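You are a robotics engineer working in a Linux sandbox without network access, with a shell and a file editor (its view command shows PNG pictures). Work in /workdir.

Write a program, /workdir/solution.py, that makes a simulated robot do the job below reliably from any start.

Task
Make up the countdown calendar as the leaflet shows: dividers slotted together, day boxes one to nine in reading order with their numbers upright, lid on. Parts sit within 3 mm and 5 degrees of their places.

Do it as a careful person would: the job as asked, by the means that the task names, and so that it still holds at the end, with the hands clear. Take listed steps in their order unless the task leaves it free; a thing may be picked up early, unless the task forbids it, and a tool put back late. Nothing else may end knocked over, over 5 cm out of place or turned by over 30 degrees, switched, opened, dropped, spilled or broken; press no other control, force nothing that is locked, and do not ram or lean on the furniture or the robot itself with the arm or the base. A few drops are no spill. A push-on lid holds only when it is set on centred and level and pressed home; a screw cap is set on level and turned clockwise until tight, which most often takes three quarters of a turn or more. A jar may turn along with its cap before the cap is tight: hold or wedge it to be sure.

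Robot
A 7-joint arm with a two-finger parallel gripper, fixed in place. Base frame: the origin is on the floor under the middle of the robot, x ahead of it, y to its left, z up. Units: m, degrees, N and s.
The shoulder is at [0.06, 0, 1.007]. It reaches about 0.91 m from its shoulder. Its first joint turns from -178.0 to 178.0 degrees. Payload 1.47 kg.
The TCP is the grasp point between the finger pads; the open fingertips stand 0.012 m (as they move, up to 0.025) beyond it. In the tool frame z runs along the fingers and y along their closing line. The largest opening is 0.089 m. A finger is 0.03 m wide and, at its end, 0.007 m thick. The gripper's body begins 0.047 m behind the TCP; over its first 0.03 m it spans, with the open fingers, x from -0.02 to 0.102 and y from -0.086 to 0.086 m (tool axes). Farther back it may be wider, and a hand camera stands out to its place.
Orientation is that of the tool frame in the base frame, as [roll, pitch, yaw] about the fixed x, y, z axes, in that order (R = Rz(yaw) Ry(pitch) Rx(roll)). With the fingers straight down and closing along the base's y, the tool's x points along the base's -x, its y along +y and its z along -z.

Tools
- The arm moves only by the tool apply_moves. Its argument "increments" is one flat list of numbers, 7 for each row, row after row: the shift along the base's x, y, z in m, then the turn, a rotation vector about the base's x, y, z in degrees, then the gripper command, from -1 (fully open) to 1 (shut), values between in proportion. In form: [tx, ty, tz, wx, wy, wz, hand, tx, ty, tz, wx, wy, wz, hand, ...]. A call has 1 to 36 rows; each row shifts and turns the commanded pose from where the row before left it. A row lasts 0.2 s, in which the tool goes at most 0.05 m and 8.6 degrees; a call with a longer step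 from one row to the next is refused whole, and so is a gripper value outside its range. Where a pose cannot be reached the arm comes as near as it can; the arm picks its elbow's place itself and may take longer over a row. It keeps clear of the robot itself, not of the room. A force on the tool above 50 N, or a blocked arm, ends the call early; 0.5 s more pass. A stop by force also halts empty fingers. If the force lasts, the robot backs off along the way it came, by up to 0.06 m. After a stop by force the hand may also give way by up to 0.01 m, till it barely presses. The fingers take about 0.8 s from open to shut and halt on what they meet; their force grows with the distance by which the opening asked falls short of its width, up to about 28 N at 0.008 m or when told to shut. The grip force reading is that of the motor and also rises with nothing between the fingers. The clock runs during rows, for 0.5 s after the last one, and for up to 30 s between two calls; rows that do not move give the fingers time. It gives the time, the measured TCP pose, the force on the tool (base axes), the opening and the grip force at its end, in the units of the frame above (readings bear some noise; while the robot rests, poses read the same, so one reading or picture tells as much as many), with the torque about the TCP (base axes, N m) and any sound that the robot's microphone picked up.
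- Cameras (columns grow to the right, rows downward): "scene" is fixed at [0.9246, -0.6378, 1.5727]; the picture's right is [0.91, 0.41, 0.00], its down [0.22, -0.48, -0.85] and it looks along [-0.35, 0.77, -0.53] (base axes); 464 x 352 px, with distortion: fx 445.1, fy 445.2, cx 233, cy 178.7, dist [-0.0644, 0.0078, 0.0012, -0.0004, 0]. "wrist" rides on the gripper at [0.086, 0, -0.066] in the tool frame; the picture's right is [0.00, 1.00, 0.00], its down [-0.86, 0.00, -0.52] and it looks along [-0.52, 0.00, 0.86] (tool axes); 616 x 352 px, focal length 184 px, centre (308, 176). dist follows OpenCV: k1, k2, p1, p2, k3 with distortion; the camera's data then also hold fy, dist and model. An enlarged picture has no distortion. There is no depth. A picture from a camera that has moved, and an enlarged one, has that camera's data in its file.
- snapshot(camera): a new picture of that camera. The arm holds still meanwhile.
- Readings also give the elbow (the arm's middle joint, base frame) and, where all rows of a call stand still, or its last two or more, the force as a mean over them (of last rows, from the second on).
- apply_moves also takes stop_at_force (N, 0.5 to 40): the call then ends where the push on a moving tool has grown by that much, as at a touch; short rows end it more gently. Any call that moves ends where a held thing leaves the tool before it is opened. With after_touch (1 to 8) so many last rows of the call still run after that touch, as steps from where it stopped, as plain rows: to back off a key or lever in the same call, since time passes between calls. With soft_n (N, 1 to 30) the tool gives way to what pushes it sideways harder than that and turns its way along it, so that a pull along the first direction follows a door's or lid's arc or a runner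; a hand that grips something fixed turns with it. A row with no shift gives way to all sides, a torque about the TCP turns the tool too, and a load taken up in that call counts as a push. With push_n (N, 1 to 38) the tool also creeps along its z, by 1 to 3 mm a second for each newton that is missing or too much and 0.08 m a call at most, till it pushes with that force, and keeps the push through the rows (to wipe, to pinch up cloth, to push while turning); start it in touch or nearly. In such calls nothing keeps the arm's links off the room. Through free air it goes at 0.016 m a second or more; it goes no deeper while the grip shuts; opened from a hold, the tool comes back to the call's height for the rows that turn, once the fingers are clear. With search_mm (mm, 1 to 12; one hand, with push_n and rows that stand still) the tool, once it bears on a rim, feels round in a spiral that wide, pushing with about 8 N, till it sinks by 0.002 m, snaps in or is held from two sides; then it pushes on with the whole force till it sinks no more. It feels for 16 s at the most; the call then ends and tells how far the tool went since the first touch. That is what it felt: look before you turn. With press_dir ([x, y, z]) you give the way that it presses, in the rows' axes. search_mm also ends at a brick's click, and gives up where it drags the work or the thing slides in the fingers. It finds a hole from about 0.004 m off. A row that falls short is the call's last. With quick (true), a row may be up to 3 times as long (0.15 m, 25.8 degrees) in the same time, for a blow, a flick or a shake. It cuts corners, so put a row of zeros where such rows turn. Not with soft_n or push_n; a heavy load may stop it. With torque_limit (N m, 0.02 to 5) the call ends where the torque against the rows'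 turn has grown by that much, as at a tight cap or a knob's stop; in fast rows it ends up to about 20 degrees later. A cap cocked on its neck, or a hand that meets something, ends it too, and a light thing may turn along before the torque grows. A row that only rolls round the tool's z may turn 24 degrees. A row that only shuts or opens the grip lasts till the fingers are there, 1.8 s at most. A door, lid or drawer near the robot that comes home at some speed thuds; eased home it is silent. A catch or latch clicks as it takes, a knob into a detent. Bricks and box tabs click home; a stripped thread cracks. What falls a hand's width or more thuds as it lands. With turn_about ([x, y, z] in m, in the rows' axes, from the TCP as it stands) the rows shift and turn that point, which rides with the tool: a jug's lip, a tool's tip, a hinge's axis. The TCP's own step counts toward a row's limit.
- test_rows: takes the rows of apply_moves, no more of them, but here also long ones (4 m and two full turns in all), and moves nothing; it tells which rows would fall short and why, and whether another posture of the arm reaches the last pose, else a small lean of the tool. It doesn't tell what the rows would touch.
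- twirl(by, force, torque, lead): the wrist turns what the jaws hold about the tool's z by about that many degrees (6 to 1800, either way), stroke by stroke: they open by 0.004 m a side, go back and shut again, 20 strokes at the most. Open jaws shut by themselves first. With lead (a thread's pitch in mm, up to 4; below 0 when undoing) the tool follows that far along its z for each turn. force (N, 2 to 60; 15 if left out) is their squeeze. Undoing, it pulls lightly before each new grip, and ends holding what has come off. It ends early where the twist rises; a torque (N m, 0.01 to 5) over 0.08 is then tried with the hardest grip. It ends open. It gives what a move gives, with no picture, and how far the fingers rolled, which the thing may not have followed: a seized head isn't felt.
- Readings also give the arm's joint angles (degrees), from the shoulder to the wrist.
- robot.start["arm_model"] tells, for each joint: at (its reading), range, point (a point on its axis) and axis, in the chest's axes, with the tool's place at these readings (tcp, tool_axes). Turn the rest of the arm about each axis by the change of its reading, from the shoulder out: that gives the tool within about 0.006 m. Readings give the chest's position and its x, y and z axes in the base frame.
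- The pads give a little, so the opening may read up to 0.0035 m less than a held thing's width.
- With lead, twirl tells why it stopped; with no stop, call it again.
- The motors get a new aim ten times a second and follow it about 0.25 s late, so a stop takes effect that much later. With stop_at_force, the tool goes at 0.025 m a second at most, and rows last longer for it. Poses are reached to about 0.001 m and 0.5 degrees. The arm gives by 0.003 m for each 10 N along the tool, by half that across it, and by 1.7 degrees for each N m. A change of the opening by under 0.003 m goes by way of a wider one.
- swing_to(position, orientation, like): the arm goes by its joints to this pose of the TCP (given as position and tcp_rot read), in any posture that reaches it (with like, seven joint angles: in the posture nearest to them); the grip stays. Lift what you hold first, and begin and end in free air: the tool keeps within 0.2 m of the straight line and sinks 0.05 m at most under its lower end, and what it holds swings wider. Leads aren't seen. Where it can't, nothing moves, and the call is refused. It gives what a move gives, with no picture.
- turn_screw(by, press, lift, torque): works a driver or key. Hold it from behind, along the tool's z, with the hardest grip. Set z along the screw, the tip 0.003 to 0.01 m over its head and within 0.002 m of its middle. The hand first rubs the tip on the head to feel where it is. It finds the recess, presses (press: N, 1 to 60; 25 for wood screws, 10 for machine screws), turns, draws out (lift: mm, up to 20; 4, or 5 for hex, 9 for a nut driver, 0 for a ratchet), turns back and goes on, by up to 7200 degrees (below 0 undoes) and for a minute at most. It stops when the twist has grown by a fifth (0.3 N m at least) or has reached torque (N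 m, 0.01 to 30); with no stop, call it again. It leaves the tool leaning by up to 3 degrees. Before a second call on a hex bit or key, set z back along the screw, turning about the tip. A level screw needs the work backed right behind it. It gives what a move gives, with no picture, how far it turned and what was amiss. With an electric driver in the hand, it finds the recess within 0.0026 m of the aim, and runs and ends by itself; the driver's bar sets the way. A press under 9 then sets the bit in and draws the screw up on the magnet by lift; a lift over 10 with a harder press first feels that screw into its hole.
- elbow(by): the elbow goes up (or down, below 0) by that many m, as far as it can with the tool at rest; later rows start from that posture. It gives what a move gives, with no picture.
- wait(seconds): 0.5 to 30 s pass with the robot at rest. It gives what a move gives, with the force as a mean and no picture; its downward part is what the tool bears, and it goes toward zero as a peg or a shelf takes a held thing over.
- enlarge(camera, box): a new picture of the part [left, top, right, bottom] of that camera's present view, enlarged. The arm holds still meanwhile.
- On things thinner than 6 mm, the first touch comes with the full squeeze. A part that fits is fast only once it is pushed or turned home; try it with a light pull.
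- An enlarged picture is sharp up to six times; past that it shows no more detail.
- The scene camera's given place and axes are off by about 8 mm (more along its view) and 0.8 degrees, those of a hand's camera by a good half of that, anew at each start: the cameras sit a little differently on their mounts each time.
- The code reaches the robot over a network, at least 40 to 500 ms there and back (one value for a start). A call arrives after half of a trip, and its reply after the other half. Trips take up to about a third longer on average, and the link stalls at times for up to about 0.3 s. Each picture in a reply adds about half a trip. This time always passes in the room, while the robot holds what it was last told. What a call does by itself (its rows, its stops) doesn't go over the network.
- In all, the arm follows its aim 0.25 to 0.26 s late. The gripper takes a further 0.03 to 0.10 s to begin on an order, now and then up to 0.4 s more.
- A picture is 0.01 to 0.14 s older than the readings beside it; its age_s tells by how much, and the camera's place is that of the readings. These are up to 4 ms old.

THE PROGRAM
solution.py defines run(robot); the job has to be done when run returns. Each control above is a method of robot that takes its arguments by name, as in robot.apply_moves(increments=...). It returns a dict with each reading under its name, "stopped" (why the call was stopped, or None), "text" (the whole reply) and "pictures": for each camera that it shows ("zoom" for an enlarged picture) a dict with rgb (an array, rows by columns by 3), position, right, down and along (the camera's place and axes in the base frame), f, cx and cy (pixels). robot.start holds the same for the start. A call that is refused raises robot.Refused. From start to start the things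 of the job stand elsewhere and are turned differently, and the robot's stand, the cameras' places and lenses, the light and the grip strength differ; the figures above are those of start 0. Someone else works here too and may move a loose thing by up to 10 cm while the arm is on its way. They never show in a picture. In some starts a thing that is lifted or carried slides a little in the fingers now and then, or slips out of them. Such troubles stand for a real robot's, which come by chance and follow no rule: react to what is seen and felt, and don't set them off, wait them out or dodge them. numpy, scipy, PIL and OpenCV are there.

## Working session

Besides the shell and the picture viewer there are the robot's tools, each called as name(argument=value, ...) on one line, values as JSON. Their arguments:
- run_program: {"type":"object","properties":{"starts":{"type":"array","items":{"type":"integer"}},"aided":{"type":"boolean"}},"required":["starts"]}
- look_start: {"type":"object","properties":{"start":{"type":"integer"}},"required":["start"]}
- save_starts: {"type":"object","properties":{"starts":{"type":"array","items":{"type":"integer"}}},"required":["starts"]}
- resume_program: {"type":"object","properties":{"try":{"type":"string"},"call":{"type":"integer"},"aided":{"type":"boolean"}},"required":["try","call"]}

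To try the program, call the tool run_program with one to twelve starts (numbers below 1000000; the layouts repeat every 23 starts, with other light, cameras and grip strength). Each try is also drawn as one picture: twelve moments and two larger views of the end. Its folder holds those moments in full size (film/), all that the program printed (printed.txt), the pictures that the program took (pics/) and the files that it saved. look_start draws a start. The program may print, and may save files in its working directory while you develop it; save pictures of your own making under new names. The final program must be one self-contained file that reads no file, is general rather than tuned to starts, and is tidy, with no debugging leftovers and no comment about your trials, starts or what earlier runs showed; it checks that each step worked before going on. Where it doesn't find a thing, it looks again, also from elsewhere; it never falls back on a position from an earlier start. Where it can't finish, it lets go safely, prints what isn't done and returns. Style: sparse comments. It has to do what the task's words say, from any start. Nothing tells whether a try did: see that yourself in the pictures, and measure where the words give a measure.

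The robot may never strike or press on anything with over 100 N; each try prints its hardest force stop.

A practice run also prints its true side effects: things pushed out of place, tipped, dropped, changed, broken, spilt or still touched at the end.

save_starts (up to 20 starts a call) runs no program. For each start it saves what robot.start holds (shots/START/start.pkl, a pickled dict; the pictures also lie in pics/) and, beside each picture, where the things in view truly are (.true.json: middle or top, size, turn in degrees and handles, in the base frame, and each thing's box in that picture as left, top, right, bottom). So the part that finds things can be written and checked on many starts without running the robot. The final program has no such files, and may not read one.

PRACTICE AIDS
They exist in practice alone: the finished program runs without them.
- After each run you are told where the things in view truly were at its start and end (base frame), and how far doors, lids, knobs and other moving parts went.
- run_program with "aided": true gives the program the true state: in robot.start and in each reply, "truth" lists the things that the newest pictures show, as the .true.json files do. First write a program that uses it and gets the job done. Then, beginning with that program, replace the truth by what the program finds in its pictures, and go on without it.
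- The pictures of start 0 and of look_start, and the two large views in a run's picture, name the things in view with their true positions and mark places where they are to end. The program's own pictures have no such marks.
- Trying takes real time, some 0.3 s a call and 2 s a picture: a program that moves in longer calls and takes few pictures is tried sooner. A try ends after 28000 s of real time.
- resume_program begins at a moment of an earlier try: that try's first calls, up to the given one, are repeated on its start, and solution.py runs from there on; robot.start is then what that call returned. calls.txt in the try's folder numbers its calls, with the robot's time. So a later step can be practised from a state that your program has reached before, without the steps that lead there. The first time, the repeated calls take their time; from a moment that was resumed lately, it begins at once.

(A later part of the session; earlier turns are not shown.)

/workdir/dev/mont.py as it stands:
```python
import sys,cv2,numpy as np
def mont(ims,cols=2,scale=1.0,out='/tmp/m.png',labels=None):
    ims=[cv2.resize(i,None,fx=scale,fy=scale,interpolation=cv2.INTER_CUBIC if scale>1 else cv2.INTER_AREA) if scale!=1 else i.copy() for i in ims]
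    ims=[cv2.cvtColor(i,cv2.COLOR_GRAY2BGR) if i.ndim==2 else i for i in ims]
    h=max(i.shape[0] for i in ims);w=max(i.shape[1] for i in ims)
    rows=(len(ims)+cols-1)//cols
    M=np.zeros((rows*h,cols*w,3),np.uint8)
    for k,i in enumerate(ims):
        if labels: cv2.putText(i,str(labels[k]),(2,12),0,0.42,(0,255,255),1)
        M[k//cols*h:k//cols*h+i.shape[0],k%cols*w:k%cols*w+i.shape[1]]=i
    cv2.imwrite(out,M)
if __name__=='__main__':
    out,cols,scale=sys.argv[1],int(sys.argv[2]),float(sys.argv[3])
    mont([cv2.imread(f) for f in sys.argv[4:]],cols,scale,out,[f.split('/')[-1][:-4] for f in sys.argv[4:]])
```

View /tmp/m.png

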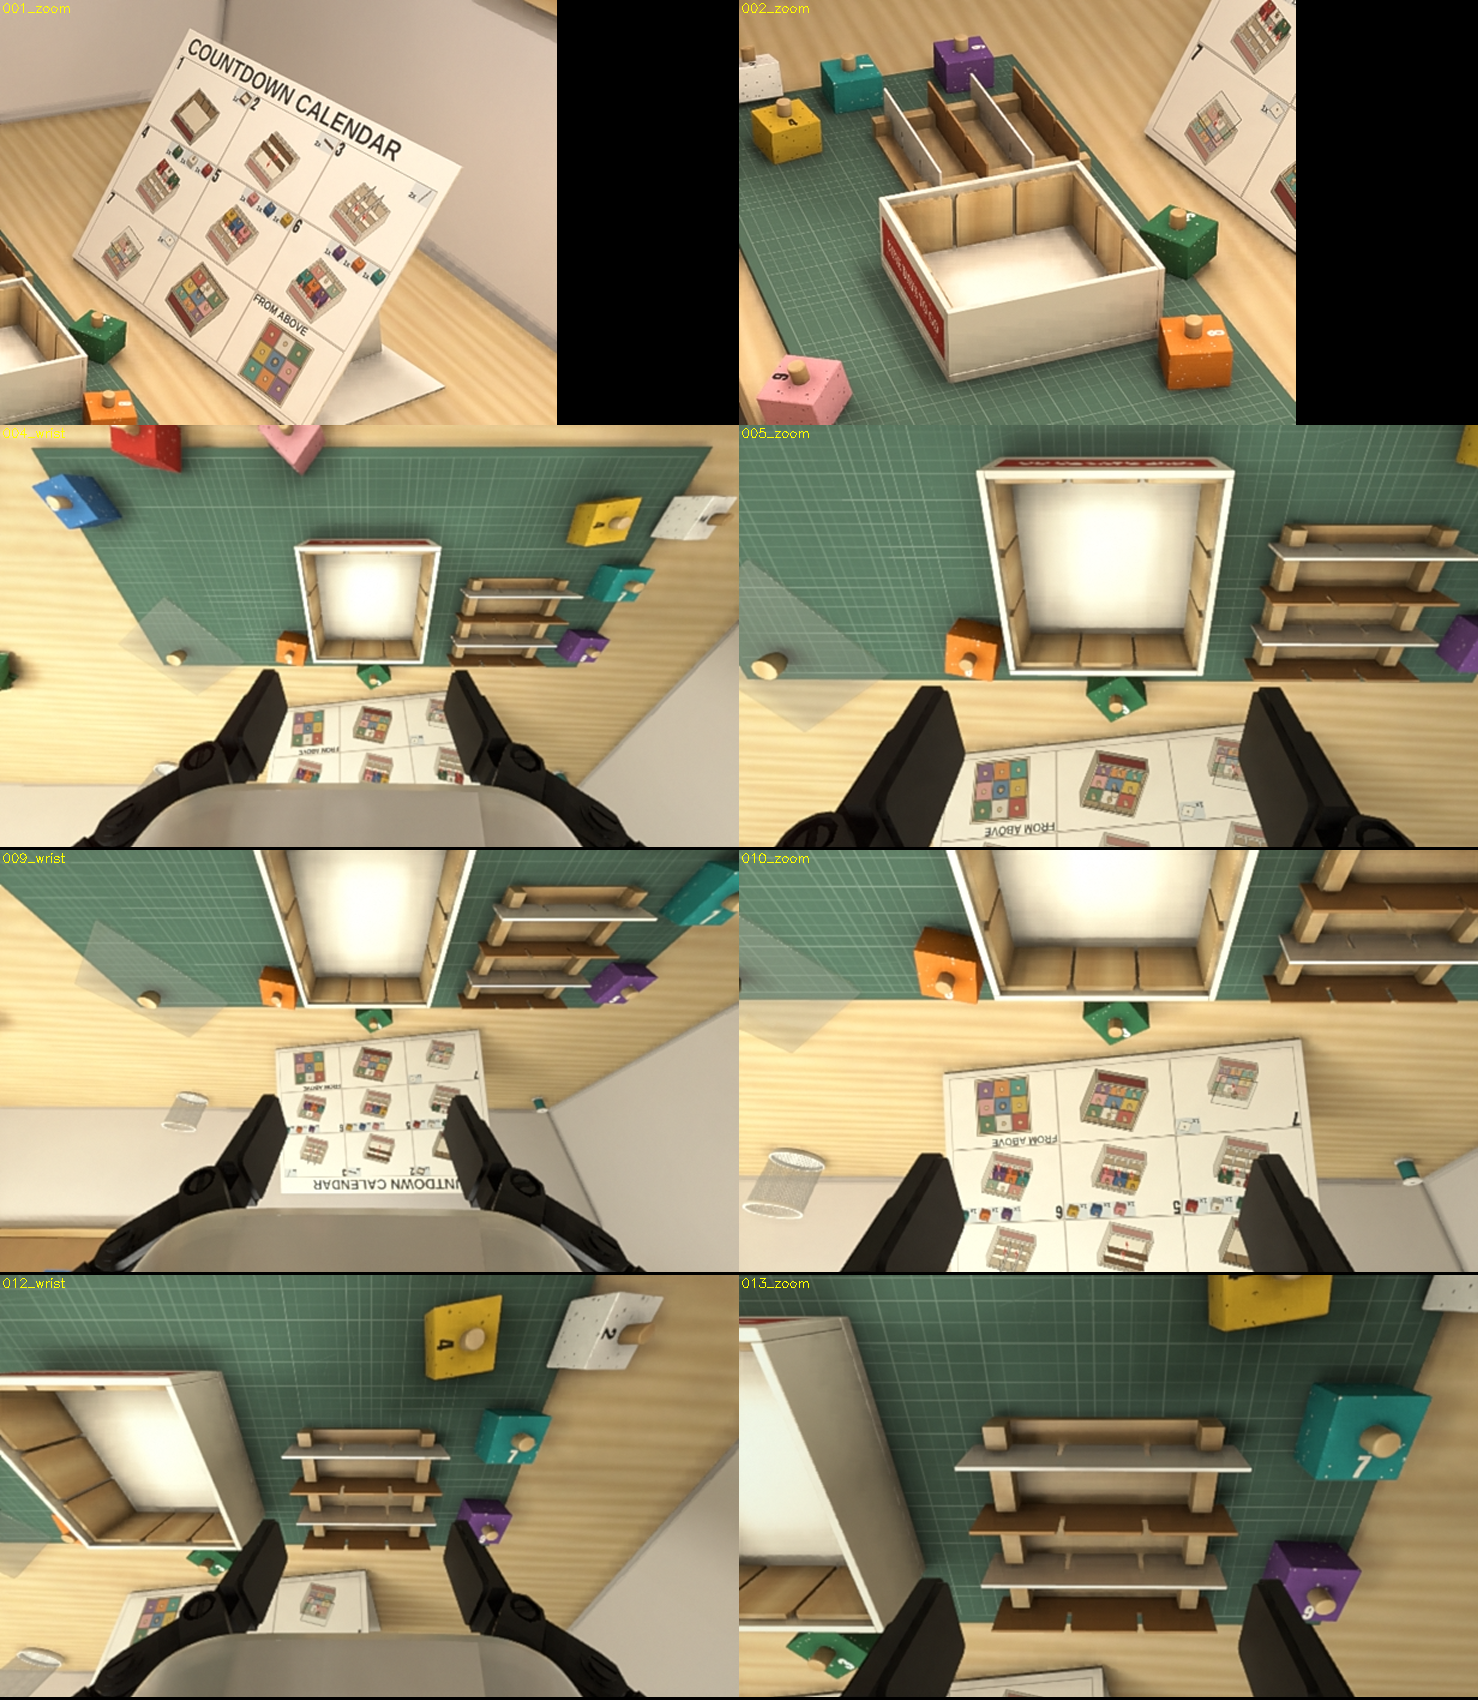

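```bash
cd /workdir; cat > solution.py <<'EOF'
import numpy as np, pickle, json
from scipy.spatial.transform import Rotation as Rot

def Rof(r): return Rot.from_euler('xyz', r['tcp_rot'], degrees=True).as_matrix()
def down(yaw, pitch=0):
    return (Rot.from_euler('z', yaw, degrees=True)*Rot.from_euler('y', pitch, degrees=True)).as_matrix() @ np.diag([-1.,1,-1])
def run(robot):
    st = robot.start
    cur = [np.array(st['position']), Rof(st)]
    def go(p, R, g=-1):
        p = np.array(p, float)
        d = p-cur[0]; w = Rot.from_matrix(R@cur[1].T).as_rotvec(degrees=True)
        n = int(max(1, np.ceil(np.linalg.norm(d)/0.045), np.ceil(np.linalg.norm(w)/8)))
        r = robot.apply_moves(increments=(list(d/n)+list(w/n)+[g])*n)
        cur[0], cur[1] = p, R
        print(r['text'])
        return r
    go([0.50,0.52,1.03], down(40,-55))
    r = robot.snapshot(camera='wrist')
    print(r['truth'])
    for y in (60,120,180):
        for x in (200,300):
            r = robot.enlarge(camera='wrist', box=[x, y, x+112, y+64])
    go([0.50,0.52,0.95], down(40,-30))
    r = robot.snapshot(camera='wrist')
    for y in (120,180,240):
        for x in (200,300):
            r = robot.enlarge(camera='wrist', box=[x, y, x+112, y+64])
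EOF
```

```text
(no output)
```

run_program(starts=[0], aided=true)

```text
start 0: the program ran to its end; ended at 9 s after 16 calls; force stops 0; side effects: none; picture: runs/005_start0/film.png
truly, at the start (base frame, m): calendar case middle [0.428, 0.456, 0.779], turned -45.0 degrees; divider middle [0.293, 0.626, 0.771], turned -45.0 degrees; divider middle [0.35, 0.682, 0.771], turned -45.0 degrees; divider middle [0.265, 0.598, 0.771], turned -45.0 degrees; divider middle [0.322, 0.654, 0.771], turned -45.0 degrees; day box middle [0.463, 0.156, 0.769], turned 33.0 degrees; day box middle [0.067, 0.663, 0.768], turned 44.0 degrees; day box middle [0.518, 0.561, 0.77], turned 169.0 degrees; day box middle [0.149, 0.586, 0.77], turned 54.0 degrees; day box middle [0.587, 0.12, 0.77], turned 59.0 degrees; day box middle [0.35, 0.267, 0.769], turned -87.0 degrees; day box middle [0.158, 0.687, 0.77], turned 135.0 degrees; day box middle [0.581, 0.428, 0.77], turned 120.0 degrees; day box middle [0.233, 0.763, 0.77], turned 132.0 degrees; calendar lid middle [0.742, 0.294, 0.76], turned 80.0 degrees; project board middle [0.414, 0.442, 0.744], turned -45.0 degrees
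truly, at the end (base frame, m): calendar case middle [0.428, 0.456, 0.779], turned -45.0 degrees; divider middle [0.293, 0.626, 0.771], turned -45.0 degrees; divider middle [0.35, 0.682, 0.771], turned -45.0 degrees; divider middle [0.265, 0.598, 0.771], turned -45.0 degrees; divider middle [0.322, 0.654, 0.771], turned -45.0 degrees; day box middle [0.463, 0.156, 0.769], turned 33.0 degrees; day box middle [0.067, 0.663, 0.768], turned 44.0 degrees; day box middle [0.518, 0.561, 0.77], turned 169.0 degrees; day box middle [0.149, 0.586, 0.77], turned 54.0 degrees; day box middle [0.587, 0.12, 0.77], turned 59.0 degrees; day box middle [0.35, 0.267, 0.769], turned -87.0 degrees; day box middle [0.158, 0.687, 0.77], turned 135.0 degrees; day box middle [0.581, 0.428, 0.77], turned 120.0 degrees; day box middle [0.233, 0.763, 0.77], turned 132.0 degrees; calendar lid middle [0.742, 0.294, 0.76], turned 80.0 degrees; project board middle [0.414, 0.442, 0.744], turned -45.0 degrees
er', 'centre': [0.293, 0.626, 0.771], 'size': [0.154, 0.002, 0.034], 'yaw': -45.0, 'tilt': 0, 'foot_top_z': [0.754, 0.788]}, {'name': 'divider', 'centre': [0.35, 0.682, 0.771], 'size': [0.154, 0.002, 0.034], 'yaw': -45.0, 'tilt': 0, 'foot_top_z': [0.754, 0.788]}, {'name': 'divider', 'centre': [0.265, 0.598, 0.771], 'size': [0.154, 0.002, 0.034], 'yaw': -45.0, 'tilt': 0, 'foot_top_z': [0.754, 0.788]}, {'name': 'divider', 'centre': [0.322, 0.654, 0.771], 'size': [0.154, 0.002, 0.034], 'yaw': -45.0, 'tilt': 0, 'foot_top_z': [0.754, 0.788]}, {'name': 'day box', 'centre': [0.463, 0.156, 0.769], 'size': [0.046, 0.046, 0.045], 'yaw': 33.0, 'tilt': 17, 'foot_top_z': [0.74, 0.799]}, {'name': 'day box', 'centre': [0.067, 0.663, 0.768], 'size': [0.046, 0.046, 0.045], 'yaw': 44.0, 'tilt': 16, 'foot_top_z':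 [0.74, 0.796]}, {'name': 'day box', 'centre': [0.518, 0.561, 0.77], 'size': [0.046, 0.046, 0.045], 'yaw': 169.0, 'tilt': 0, 'foot_top_z': [0.748, 0.793]}, {'name': 'day box', 'centre': [0.149, 0.586, 0.77], 'size': [0.046, 0.046, 0.045], 'yaw': 54.0, 'tilt': 0, 'foot_top_z': [0.748, 0.793]}, {'name': 'day box', 'centre': [0.587, 0.12, 0.77], 'size': [0.046, 0.046, 0.045], 'yaw': 59.0, 'tilt': 0, 'foot_top_z': [0.748, 0.793]}, {'name': 'day box', 'centre': [0.35, 0.267, 0.769], 'size': [0.046, 0.046, 0.045], 'yaw': -87.0, 'tilt': 13, 'foot_top_z': [0.74, 0.798]}, {'name': 'day box', 'centre': [0.158, 0.687, 0.77], 'size': [0.046, 0.046, 0.045], 'yaw': 135.0, 'tilt': 0, 'foot_top_z': [0.748, 0.793]}, {'name': 'day box', 'centre': [0.581, 0.428, 0.77], 'size': [0.046, 0.046, 0.045], 'yaw': 120.0, 'tilt': 0, 'foot_top_z': [0.748, 0.793]}, {'name': 'day box', 'centre': [0.233, 0.763, 0.77], 'size': [0.046, 0.046, 0.045], 'yaw': 132.0, 'tilt': 0, 'foot_top_z': [0.748, 0.793]}, {'name': 'calendar lid', 'centre': [0.742, 0.294, 0.76], 'size': [0.154, 0.154, 0.025], 'yaw': 80.0, 'tilt': 0, 'foot_top_z': [0.748, 0.773]}, {'name': 'leaflet', 'centre': [0.644, 0.699, 0.873], 'size': [0.42, 0.193, 0.265], 'yaw': -36.0, 'tilt': 0, 'foot_top_z': [0.74, 1.005]}]
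clock: 6.4
position: [0.499, 0.5216, 0.9488]
tcp_rot: [180.0, 29.8, -140.0]
contact_force: [-0.7, -0.7, 0.0]
ft_torque: [-0.01, 0.01, 0.03]
opening: 0.0888
gripper_force: 0.1
joint angles: [35.1, 25.2, 17.8, 98.9, -25.2, 29.4, -151.7]
elbow: [0.1908, 0.1095, 1.2528]
joints allow a turn about the tool's z of: [360.0, -40.0]
chest position: [-0.0001, 0.0, 1.007]
chest axes: [[1.0, 0.0, 0.0], [0.0, 1.0, 0.0], [0.0, 0.0, 1.0]]
```

```bash
cd /workdir; P=runs/005_start0/pics; ls $P | tr '\n' ' '; python3 dev/mont.py /tmp/m.png 2 1 $P/002_wrist.png $P/0*_zoom.png
```

```text
000_scene.json 000_scene.png 000_wrist.json 000_wrist.png 002_wrist.json 002_wrist.png 003_zoom.json 003_zoom.png 004_zoom.json 004_zoom.png 005_zoom.json 005_zoom.png 006_zoom.json 006_zoom.png 007_zoom.json 007_zoom.png 008_zoom.json 008_zoom.png 011_wrist.json 011_wrist.png 012_zoom.json 012_zoom.png 013_zoom.json 013_zoom.png 014_zoom.json 014_zoom.png 015_zoom.json 015_zoom.png 016_zoom.json 016_zoom.png 017_zoom.json 017_zoom.png 
```

View /tmp/m.png

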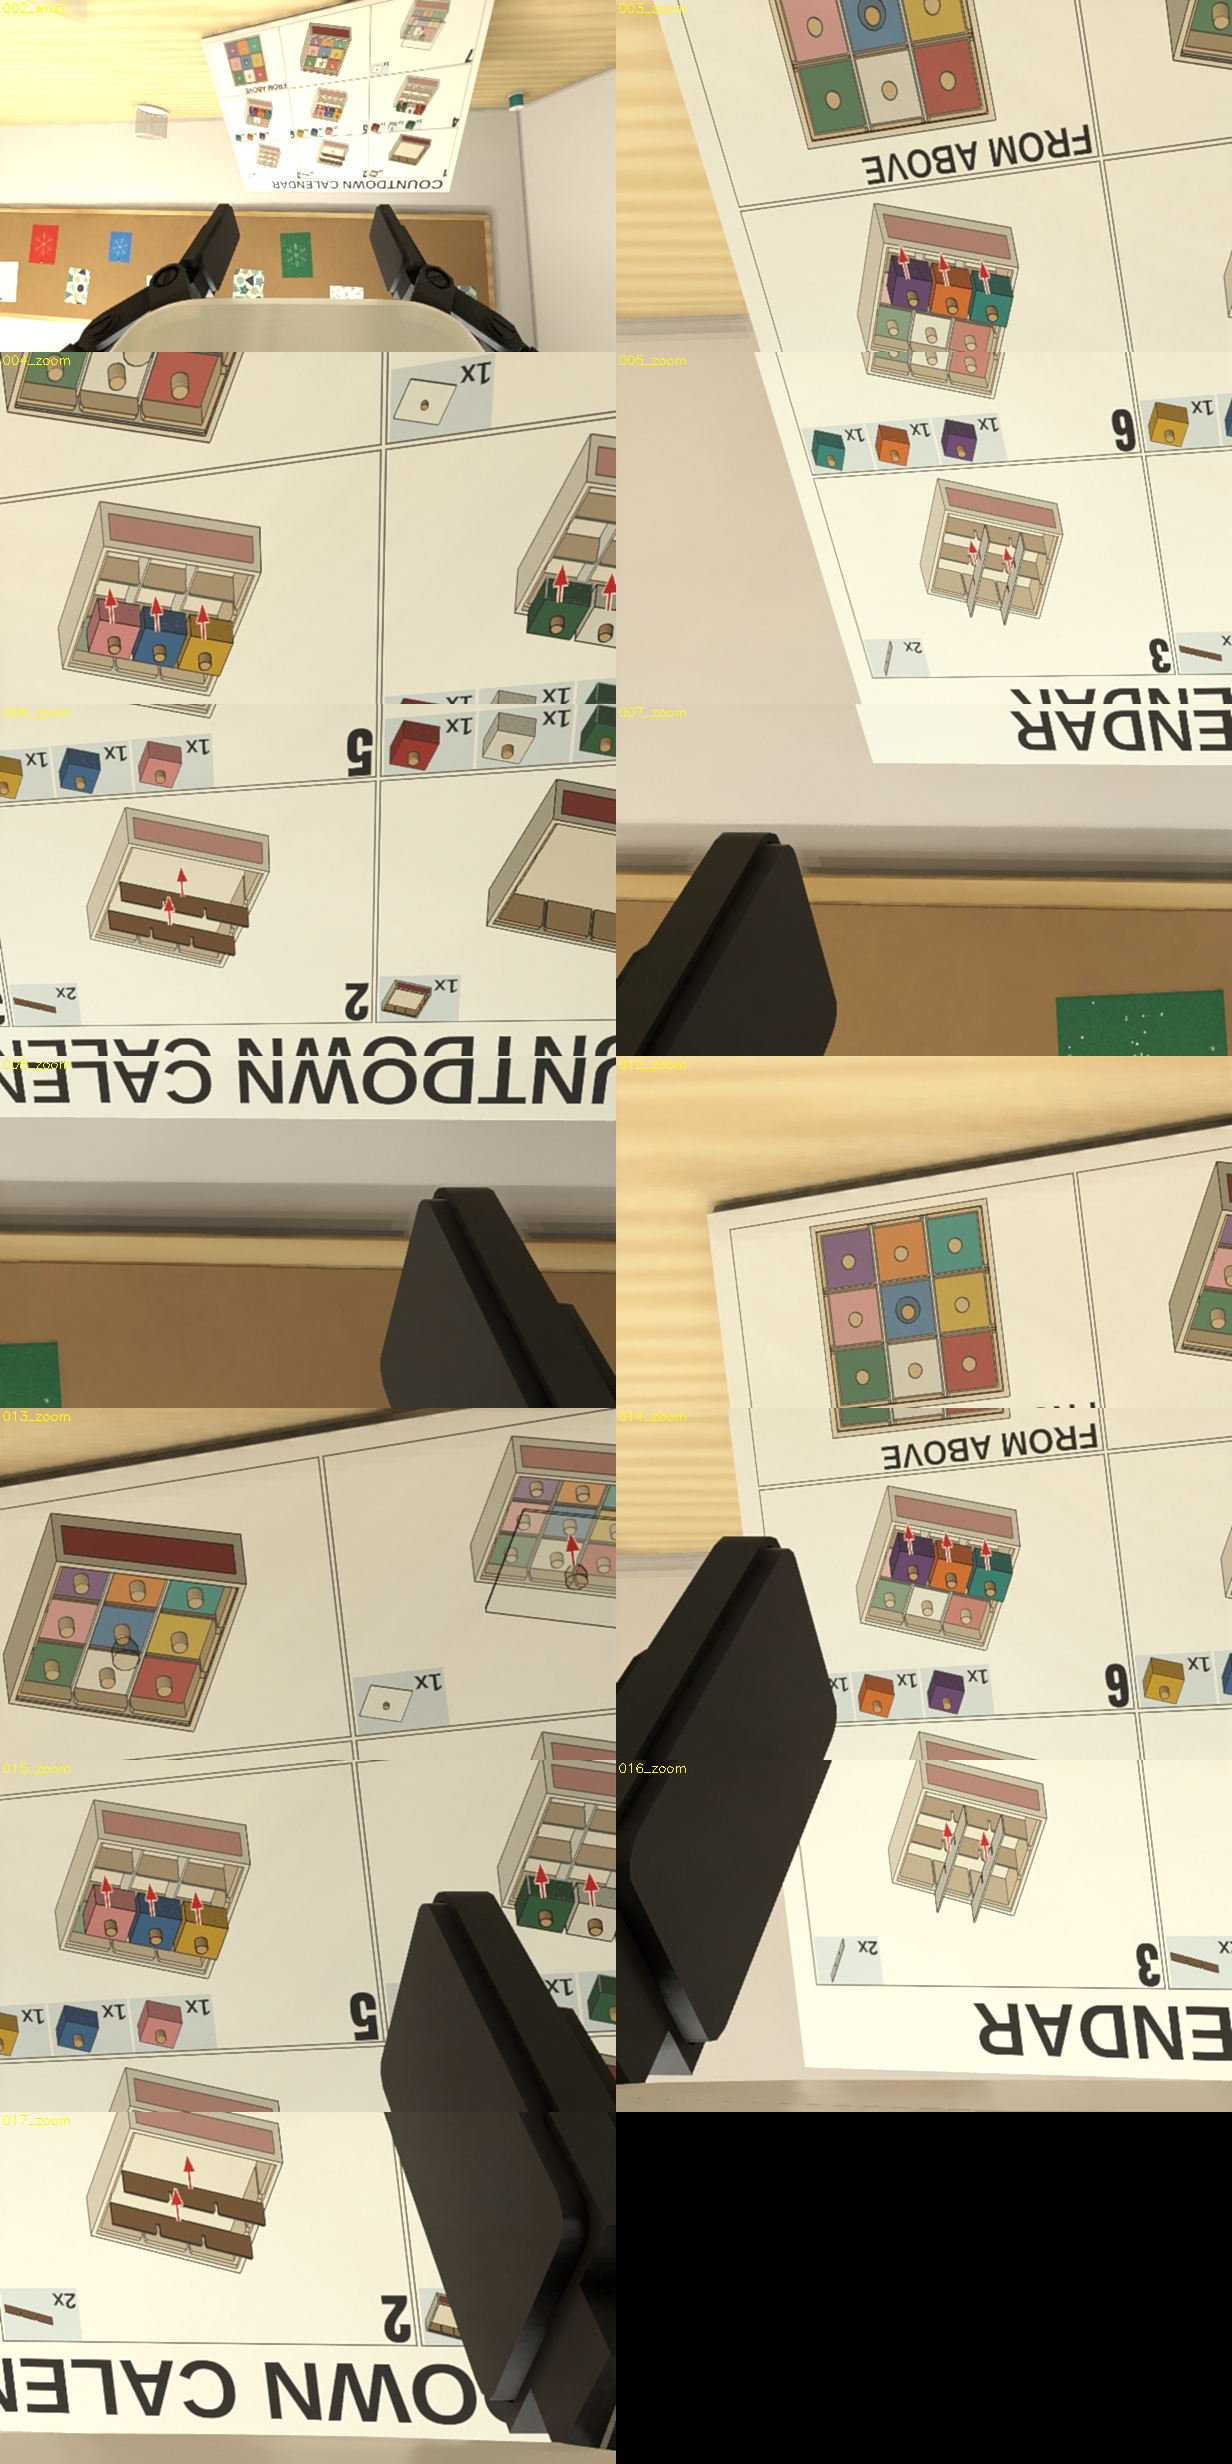

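```bash
cd /workdir; python3 - <<'EOF'
import sys; sys.path.insert(0,'dev')
from mont import mont
import cv2
mont([cv2.imread(f'shots/{s}/pics/000_scene.png') for s in range(0,12)],4,1,'/tmp/m.png',list(range(12)))
mont([cv2.imread(f'shots/{s}/pics/000_scene.png') for s in range(12,24)],4,1,'/tmp/m2.png',list(range(12,24)))
EOF
```

```text
(no output)
```

View /tmp/m.png

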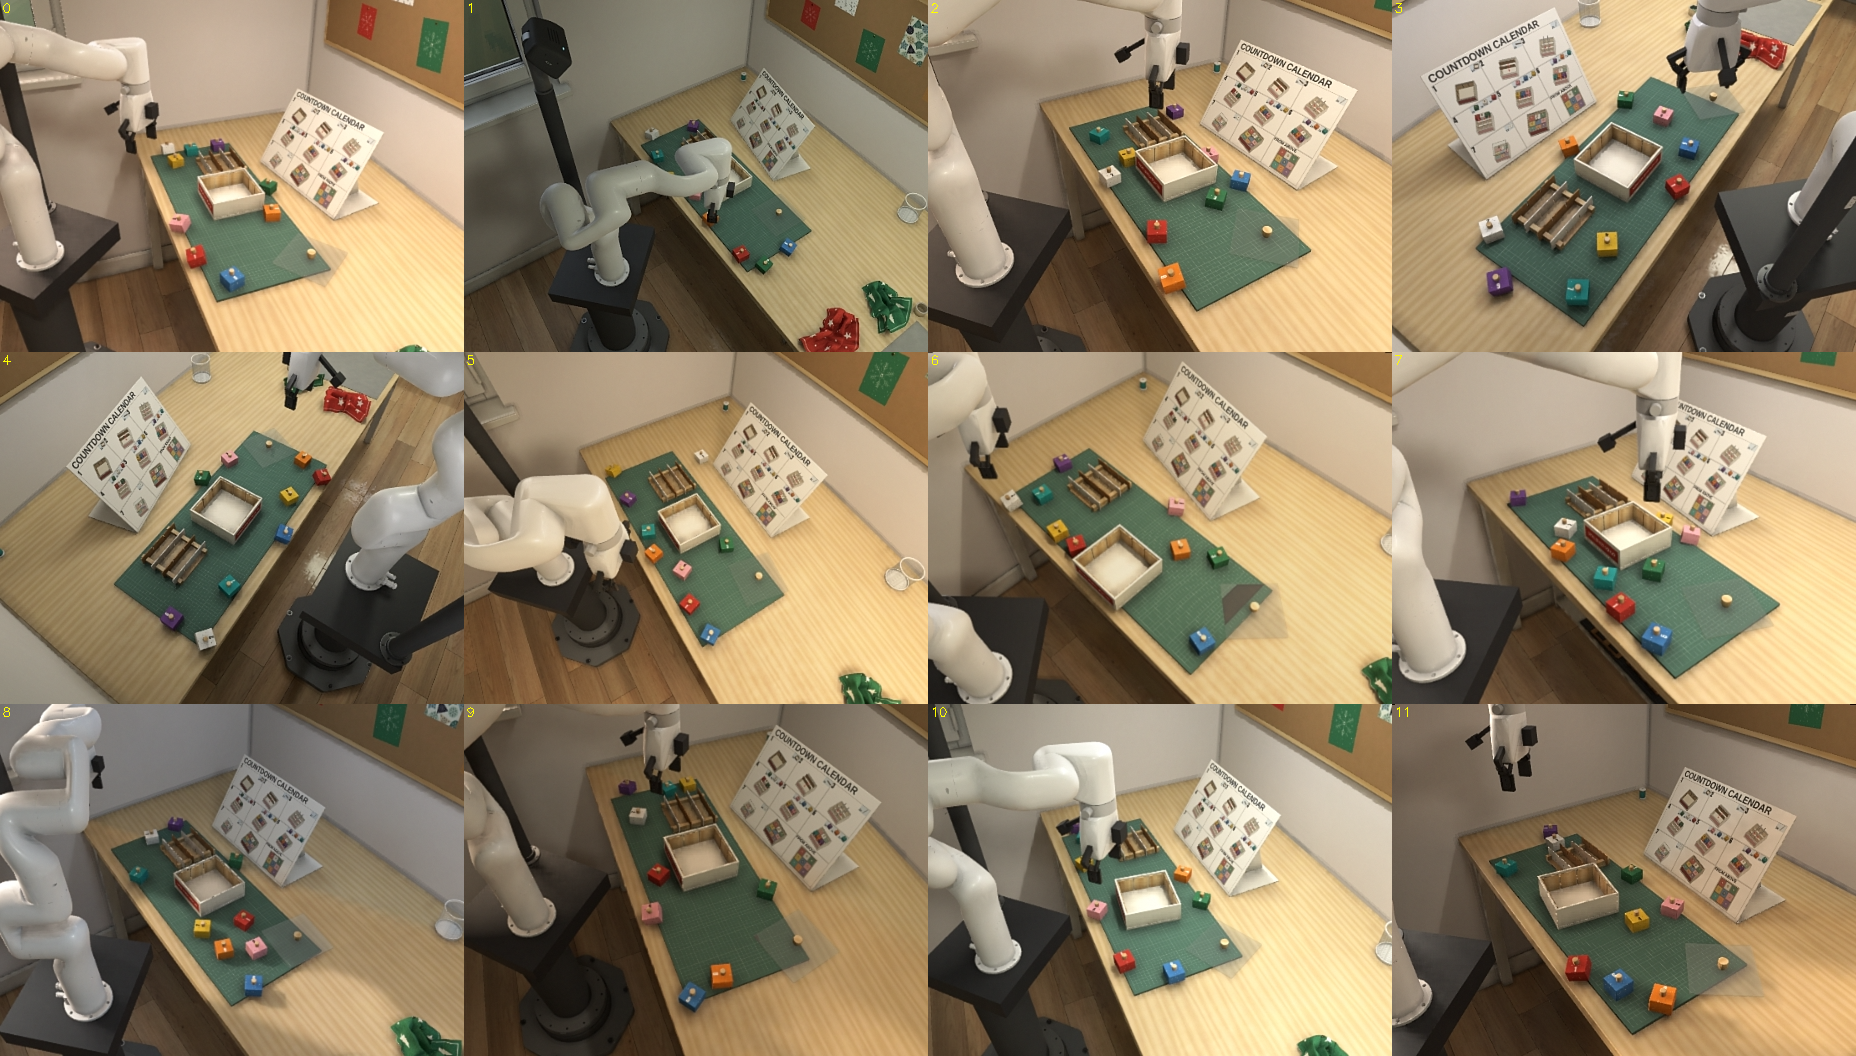

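View /tmp/m2.png

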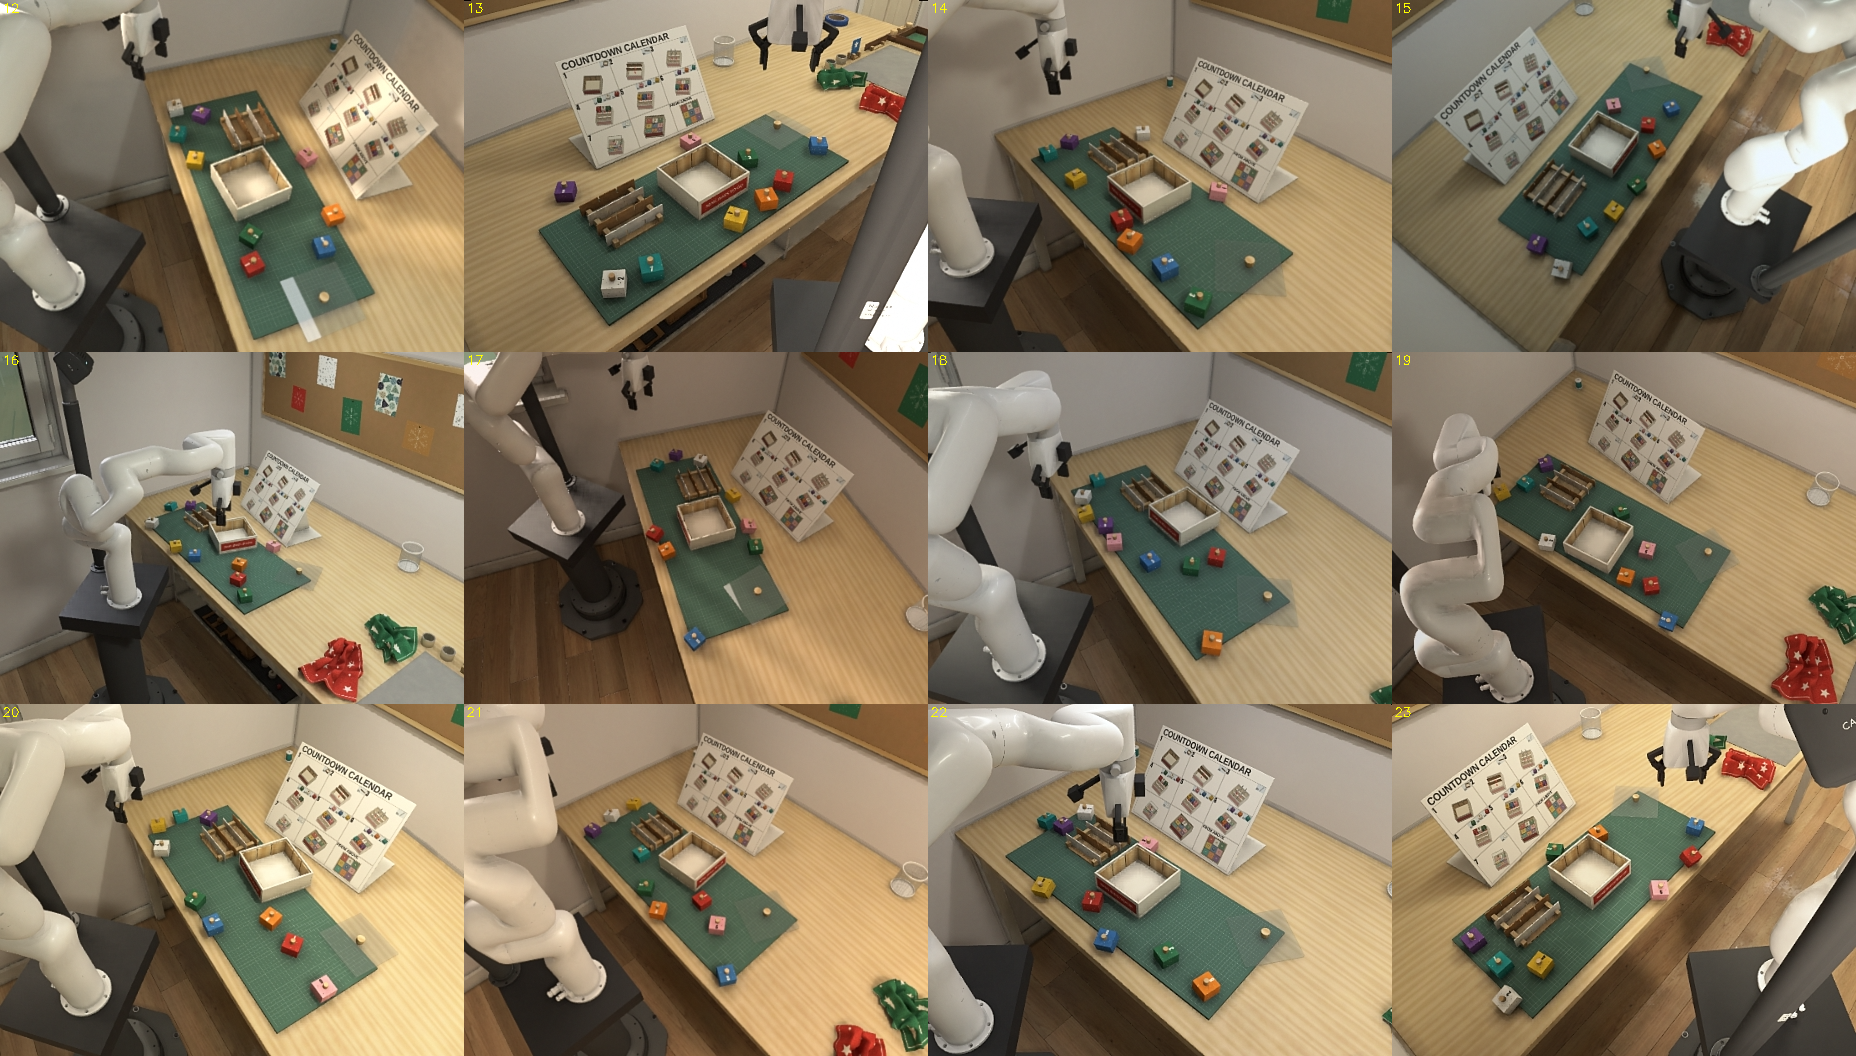

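```bash
cd /workdir; python3 - <<'EOF'
import pickle,numpy as np,json
from scipy.spatial.transform import Rotation as Rot
np.set_printoptions(precision=4,suppress=True,linewidth=150)
for s in range(8):
    st=pickle.load(open(f'shots/{s}/start.pkl','rb'))
    R=Rot.from_euler('xyz',st['tcp_rot'],degrees=True).as_matrix();w=st['pictures']['wrist']
    print(s,R.T@(w['position']-st['position']),R.T@w['right'],R.T@w['along'],w['f'],w['cx'],w['cy'])
for s in range(32):
    T={}
    for c in ['scene','wrist']:
        for t in json.load(open(f'shots/{s}/pics/000_{c}.true.json'))['things']:
            T[(t['name'],tuple(t['centre']))]=t
    B=[t for t in T.values() if t['name']=='project board']
    if not B: continue
    B=B[0];a=np.radians(B['yaw']);M=np.array([[np.cos(a),np.sin(a)],[-np.sin(a),np.cos(a)]])
    f=lambda t:np.round(M@(np.array(t['centre'][:2])-B['centre'][:2]),3).tolist()
    print(s,'robot',np.round(M@(-np.array(B['centre'][:2])),3),'case',[f(t) for t in T.values() if t['name']=='calendar case'],'lid',[f(t) for t in T.values() if t['name']=='calendar lid'],'div',[(f(t),t['yaw']-B['yaw']) for t in T.values() if t['name']=='divider'])
    P=np.array([f(t) for t in T.values() if t['name']=='day box']);print('     boxes',P.min(0),P.max(0), 'min gap',min(np.linalg.norm(p-q) for i,p in enumerate(P) for q in P[:i]).round(3))
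EOF
cat > solution.py <<'EOF'
import numpy as np, pickle, json
from scipy.spatial.transform import Rotation as Rot

def Rof(r): return Rot.from_euler('xyz', r['tcp_rot'], degrees=True).as_matrix()
def down(yaw, pitch=0):
    return (Rot.from_euler('z', yaw, degrees=True)*Rot.from_euler('y', pitch, degrees=True)).as_matrix() @ np.diag([-1.,1,-1])
def run(robot):
    st = robot.start
    cur = [np.array(st['position']), Rof(st)]
    log=[]
    def go(p, R, g=-1):
        p = np.array(p, float)
        d = p-cur[0]; w = Rot.from_matrix(R@cur[1].T).as_rotvec(degrees=True)
        n = int(max(1, np.ceil(np.linalg.norm(d)/0.045), np.ceil(np.linalg.norm(w)/8)))
        r = robot.apply_moves(increments=(list(d/n)+list(w/n)+[g])*n+[0,0,0,0,0,0,g]*3)
        cur[0], cur[1] = p, R
        print(p, r['position'], r['tcp_rot'], r['joint angles'], r['opening'])
        log.append(r)
        return r
    def zoom(P, half):
        w = robot.snapshot(camera='wrist')['pictures']['wrist']
        for p in P:
            d = np.array(p)-w['position']
            u = w['cx']+w['f']*(d@w['right'])/(d@w['along']); v = w['cy']+w['f']*(d@w['down'])/(d@w['along'])
            u=np.clip(u,half*1.75,616-half*1.75); v=np.clip(v,half,352-half)
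            r=robot.enlarge(camera='wrist', box=[int(u-half*1.75),int(v-half),int(u+half*1.75),int(v+half)])
    c=np.array([0.428,0.456,0]); ex=np.array([.7071,-.7071,0]); ey=np.array([.7071,.7071,0]); ez=np.array([0,0,1.])
    go(c+ez*0.95, down(20))
    go(c+ez*0.86+0.03*ey, down(35))
    zoom([c+0.075*ey+0.8*ez+0.025*ex, c+0.075*ey+0.8*ez+0.075*ex,c+0.075*ey+0.76*ez+0.025*ex, c+0.075*ex+0.8*ez-0.025*ey], 30)
    go(c+ez*0.86+0.075*ex+0.06*ey, down(-45))
    go(c+ez*0.86+0.155*ex+0.025*ey, down(-45))
    zoom([c+0.075*ex+0.8*ez+0.025*ey], 30)
    go(c+ez*0.95, down(-45))
    go([0.293,0.626,0.95], down(0))
    go([0.293+.03,0.626+.03,0.84], down(45))
    d=np.array([0.293,0.626,0.771])
    zoom([d,d+0.06*ex],35)
    go([0.149+0.02,0.586,0.84], down(0))
    zoom([[0.149,0.586,0.78]],40)
    go([0.5,0.3,0.95], down(0))
    go([0.742,0.294,0.90], down(0))
    zoom([[0.742,0.294,0.75]],90)
    zoom([[0.742,0.294,0.76]],30)
    for g in (-0.5,0,0.5,0.8,1):
        go([0.742,0.294,0.90], down(0),g)
        robot.snapshot(camera='wrist')
    robot.enlarge(camera='scene',box=[230,110,400,240])
EOF
```

```text
0 [ 0.0878 -0.0001 -0.0661] [0.     1.     0.0003] [-0.5177 -0.0003  0.8555] 183.9 308.0 176.0
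1 [ 0.0876 -0.0002 -0.0662] [ 0.0005  1.     -0.0001] [-0.517   0.0004  0.856 ] 183.9 308.0 176.0
2 [ 0.0879  0.0001 -0.0665] [ 0.0005  1.     -0.    ] [-0.5179  0.0002  0.8555] 183.9 308.0 176.0
3 [ 0.0875  0.0015 -0.0665] [ 0.0005  1.     -0.0006] [-0.5167  0.0008  0.8562] 183.9 308.0 176.0
4 [ 0.0879 -0.0001 -0.0662] [-0.0021  1.      0.0012] [-0.5166 -0.0021  0.8563] 183.9 308.0 176.0
5 [ 0.0873  0.0012 -0.0662] [-0.0001  1.      0.0004] [-0.517  -0.0004  0.8559] 183.9 308.0 176.0
6 [ 0.0858 -0.0008 -0.0665] [-0.0018  1.     -0.0003] [-0.5171 -0.0006  0.8559] 183.9 308.0 176.0
7 [ 0.0869 -0.0015 -0.0663] [-0.0004  1.     -0.0007] [-0.5174  0.0003  0.8558] 183.9 308.0 176.0
0 robot [ 0.02  -0.605] case [[0.0, 0.02]] lid [[0.337, 0.127]] div [([-0.216, 0.045], 0.0), ([-0.215, 0.124], 0.0), ([-0.216, 0.005], 0.0), ([-0.215, 0.085], 0.0)]
     boxes [-0.402 -0.169] [0.35  0.158] min gap 0.094
2 robot [ 0.021 -0.555] case [[0.0, 0.02]] lid [[0.305, 0.092]] div [([-0.214, 0.045], 0.0), ([-0.214, 0.125], 0.0), ([-0.214, 0.005], 0.0), ([-0.215, 0.085], 0.0)]
     boxes [-0.296 -0.173] [0.308 0.196] min gap 0.101
3 robot [ 0.12  -0.505] case [[-0.0, 0.02]] lid [[0.395, -0.065]] div [([-0.215, 0.045], 0.0), ([-0.214, 0.125], 0.0), ([-0.215, 0.006], 0.0), ([-0.215, 0.085], 0.0)]
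     boxes [-0.42  -0.146] [0.228 0.173] min gap 0.13
4 robot [ 0.07  -0.505] case [[0.0, 0.02]] lid [[0.341, 0.063]] div [([-0.215, 0.045], 0.0), ([-0.215, 0.125], 0.0), ([-0.215, 0.005], 0.0), ([-0.215, 0.085], 0.0)]
     boxes [-0.375 -0.177] [0.344 0.174] min gap 0.1
7 robot [ 0.022 -0.554] case [[-0.0, 0.02]] lid [[0.321, 0.05]] div [([-0.215, 0.046], 0.0), ([-0.214, 0.126], 0.0), ([-0.216, 0.007], 0.0), ([-0.215, 0.087], 0.0)]
     boxes [-0.372 -0.147] [0.308 0.167] min gap 0.094
9 robot [-0.03  -0.512] case [[0.0, 0.02]] lid [[0.341, 0.148]] div [([-0.215, 0.045], 0.0), ([-0.215, 0.126], 0.0), ([-0.215, 0.006], 0.0), ([-0.215, 0.086], 0.0)]
     boxes [-0.414 -0.169] [0.383 0.151] min gap 0.074
10 robot [ 0.07  -0.506] case [[0.098, -0.006]] lid [[0.344, 0.125]] div [([-0.215, 0.044], 0.0), ([-0.215, 0.124], 0.0), ([-0.215, 0.004], 0.0), ([-0.215, 0.085], 0.0)]
     boxes [-0.407 -0.158] [0.377 0.152] min gap 0.082
11 robot [ 0.007 -0.555] case [[-0.03, -0.038]] lid [[0.369, 0.098]] div [([-0.215, 0.047], 0.0), ([-0.214, 0.127], 0.0), ([-0.215, 0.007], 0.0), ([-0.215, 0.087], 0.0)]
     boxes [-0.438 -0.168] [0.368 0.149] min gap 0.097
13 robot [-0.03  -0.555] case [[0.0, 0.02]] lid [[0.35, 0.077]] div [([-0.216, 0.045], 0.0), ([-0.216, 0.125], 0.0), ([-0.216, 0.005], 0.0), ([-0.215, 0.085], 0.0)]
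     boxes [-0.337 -0.127] [0.359 0.228] min gap 0.082
15 robot [ 0.048 -0.52 ] case [[-0.0, 0.02]] lid [[0.374, 0.075]] div [([-0.216, 0.046], 0.0), ([-0.215, 0.126], 0.0), ([-0.215, 0.006], 0.0), ([-0.215, 0.086], 0.0)]
     boxes [-0.407 -0.149] [0.258 0.086] min gap 0.094
18 robot [ 0.111 -0.56 ] case [[-0.029, 0.093]] lid [[0.352, 0.102]] div [([-0.216, 0.046], 0.0), ([-0.215, 0.126], 0.0), ([-0.216, 0.006], 0.0), ([-0.215, 0.086], 0.0)]
     boxes [-0.375 -0.172] [0.38  0.076] min gap 0.083
22 robot [-0.037 -0.574] case [[-0.0, 0.021]] lid [[0.358, 0.11]] div [([-0.215, 0.045], 0.0), ([-0.216, 0.125], 0.0), ([-0.215, 0.005], 0.0), ([-0.215, 0.086], 0.0)]
     boxes [-0.415 -0.173] [0.34 0.15] min gap 0.067
23 robot [ 0.02  -0.605] case [[0.0, 0.02]] lid [[0.337, 0.127]] div [([-0.216, 0.045], 0.0), ([-0.215, 0.124], 0.0), ([-0.216, 0.005], 0.0), ([-0.215, 0.085], 0.0)]
     boxes [-0.402 -0.169] [0.35  0.158] min gap 0.094
24 robot [ 0.07  -0.605] case [[0.0, 0.02]] lid [[0.259, 0.1]] div [([-0.215, 0.045], 0.0), ([-0.215, 0.126], 0.0), ([-0.215, 0.006], 0.0), ([-0.215, 0.085], 0.0)]
     boxes [-0.412 -0.17 ] [0.408 0.1  ] min gap 0.093
25 robot [ 0.021 -0.555] case [[0.0, 0.02]] lid [[0.305, 0.092]] div [([-0.214, 0.045], 0.0), ([-0.214, 0.125], 0.0), ([-0.214, 0.005], 0.0), ([-0.215, 0.085], 0.0)]
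     boxes [-0.296 -0.173] [0.308 0.196] min gap 0.101
27 robot [ 0.07  -0.505] case [[0.0, 0.02]] lid [[0.341, 0.063]] div [([-0.215, 0.045], 0.0), ([-0.215, 0.125], 0.0), ([-0.215, 0.005], 0.0), ([-0.215, 0.085], 0.0)]
     boxes [-0.375 -0.177] [0.344 0.174] min gap 0.1
28 robot [-0.13  -0.505] case [[0.0, 0.02]] lid [[0.296, 0.118]] div [([-0.215, 0.045], 0.0), ([-0.216, 0.125], 0.0), ([-0.215, 0.006], 0.0), ([-0.215, 0.085], 0.0)]
     boxes [-0.397 -0.145] [0.373 0.247] min gap 0.092
31 robot [ 0.12  -0.505] case [[-0.0, 0.02]] lid [[0.319, 0.125]] div [([-0.215, 0.045], 0.0), ([-0.214, 0.125], 0.0), ([-0.215, 0.006], 0.0), ([-0.215, 0.085], 0.0)]
     boxes [-0.368 -0.143] [0.383 0.173] min gap 0.092
```

run_program(starts=[0], aided=true)

```text
start 0: the program ran to its end; ended at 42 s after 37 calls; force stops 0; side effects: none; picture: runs/006_start0/film.png
truly, at the start (base frame, m): calendar case middle [0.428, 0.456, 0.779], turned -45.0 degrees; divider middle [0.293, 0.626, 0.771], turned -45.0 degrees; divider middle [0.35, 0.682, 0.771], turned -45.0 degrees; divider middle [0.265, 0.598, 0.771], turned -45.0 degrees; divider middle [0.322, 0.654, 0.771], turned -45.0 degrees; day box middle [0.463, 0.156, 0.769], turned 33.0 degrees; day box middle [0.067, 0.663, 0.768], turned 44.0 degrees; day box middle [0.518, 0.561, 0.77], turned 169.0 degrees; day box middle [0.149, 0.586, 0.77], turned 54.0 degrees; day box middle [0.587, 0.12, 0.77], turned 59.0 degrees; day box middle [0.35, 0.267, 0.769], turned -87.0 degrees; day box middle [0.158, 0.687, 0.77], turned 135.0 degrees; day box middle [0.581, 0.428, 0.77], turned 120.0 degrees; day box middle [0.233, 0.763, 0.77], turned 132.0 degrees; calendar lid middle [0.742,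 0.294, 0.76], turned 80.0 degrees; project board middle [0.414, 0.442, 0.744], turned -45.0 degrees
truly, at the end (base frame, m): calendar case middle [0.428, 0.456, 0.779], turned -45.0 degrees; divider middle [0.293, 0.626, 0.771], turned -45.0 degrees; divider middle [0.35, 0.682, 0.771], turned -45.0 degrees; divider middle [0.265, 0.598, 0.771], turned -45.0 degrees; divider middle [0.322, 0.654, 0.771], turned -45.0 degrees; day box middle [0.463, 0.156, 0.769], turned 33.0 degrees; day box middle [0.067, 0.663, 0.768], turned 44.0 degrees; day box middle [0.518, 0.561, 0.77], turned 169.0 degrees; day box middle [0.149, 0.586, 0.77], turned 54.0 degrees; day box middle [0.587, 0.12, 0.77], turned 59.0 degrees; day box middle [0.35, 0.267, 0.769], turned -87.0 degrees; day box middle [0.158, 0.687, 0.77], turned 135.0 degrees; day box middle [0.581, 0.428, 0.77], turned 120.0 degrees; day box middle [0.233, 0.763, 0.77], turned 132.0 degrees; calendar lid middle [0.742, 0.294, 0.76], turned 80.0 degrees; project board middle [0.414, 0.442, 0.744], turned -45.0 degrees
[0.428 0.456 0.95 ] [0.4269, 0.4566, 0.9481] [179.8, 0.0, -160.1] [54.2, 23.2, -3.7, 89.6, 1.7, 67.1, -149.7] 0.0888
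[0.449213 0.477213 0.86    ] [0.4493, 0.4783, 0.8587] [180.0, 0.0, -145.1] [52.7, 34.4, -2.3, 87.3, 1.5, 58.4, -165.0] 0.0888
[0.5234585 0.4453935 0.86     ] [0.5231, 0.4454, 0.86] [180.0, -0.1, 135.0] [55.4, 40.8, -16.4, 78.0, 12.1, 62.9, -97.8] 0.0888
[0.555278 0.364077 0.86    ] [0.5576, 0.3612, 0.8595] [180.0, -0.1, 135.0] [50.7, 35.4, -19.0, 87.6, 12.8, 59.2, -106.7] 0.0888
[0.428 0.456 0.95 ] [0.4293, 0.4589, 0.9525] [180.0, -0.1, 135.0] [63.6, 24.5, -15.5, 87.8, 7.0, 68.6, -88.2] 0.0888
[0.293 0.626 0.95 ] [0.2915, 0.6276, 0.9519] [180.0, 0.0, 179.9] [71.7, 44.3, -3.7, 55.5, 2.7, 80.3, -111.3] 0.0888
[0.323 0.656 0.84 ] [0.3223, 0.6565, 0.8422] [-179.9, -0.1, -134.9] [66.3, 60.5, 4.6, 45.1, -4.3, 74.7, -155.4] 0.0888
[0.169 0.586 0.84 ] [0.1692, 0.5848, 0.8408] [179.9, 0.0, -179.9] [83.8, 31.5, -5.3, 95.3, 3.5, 53.3, -102.9] 0.0888
[0.5  0.3  0.95] [0.5, 0.2988, 0.9508] [179.9, 0.0, -179.9] [53.0, 13.3, -20.7, 104.0, 5.3, 63.6, -149.7] 0.0888
[0.742 0.294 0.9  ] [0.7033, 0.2938, 0.9091] [179.9, 0.0, -179.9] [27.5, 67.9, -16.3, 21.1, 15.2, 91.8, -158.4] 0.0888
[0.742 0.294 0.9  ] [0.7031, 0.2938, 0.91] [179.9, 0.0, -179.8] [27.5, 67.8, -16.3, 21.1, 15.2, 91.9, -158.4] 0.0669
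[0.742 0.294 0.9  ] [0.7031, 0.2938, 0.9101] [179.9, 0.0, -179.9] [27.5, 67.8, -16.3, 21.1, 15.2, 91.9, -158.4] 0.0442
[0.742 0.294 0.9  ] [0.7031, 0.2938, 0.9101] [179.9, 0.0, -179.9] [27.5, 67.8, -16.3, 21.1, 15.2, 91.9, -158.4] 0.0219
[0.742 0.294 0.9  ] [0.7031, 0.2938, 0.9101] [179.9, 0.0, -179.9] [27.5, 67.8, -16.3, 21.1, 15.2, 91.9, -158.4] 0.0079
[0.742 0.294 0.9  ] [0.7031, 0.2938, 0.91] [179.9, 0.0, -179.9] [27.5, 67.8, -16.3, 21.1, 15.2, 91.9, -158.4] 0.0001
```

```bash
cd /workdir; P=runs/006_start0/pics; ls $P | grep png | tr '\n' ' '; python3 dev/mont.py /tmp/m.png 3 1 $(ls $P/*.png | tail -n +3 | head -15);  python3 dev/mont.py /tmp/m2.png 3 1 $(ls $P/*.png | tail -n +18)
```

```text
000_scene.png 000_wrist.png 003_wrist.png 004_zoom.png 005_zoom.png 007_zoom.png 008_zoom.png 012_wrist.png 013_zoom.png 018_wrist.png 019_zoom.png 020_zoom.png 023_wrist.png 024_zoom.png 028_wrist.png 029_zoom.png 030_wrist.png 031_zoom.png 033_wrist.png 036_wrist.png 038_wrist.png 040_wrist.png 043_wrist.png 044_zoom.png 
```

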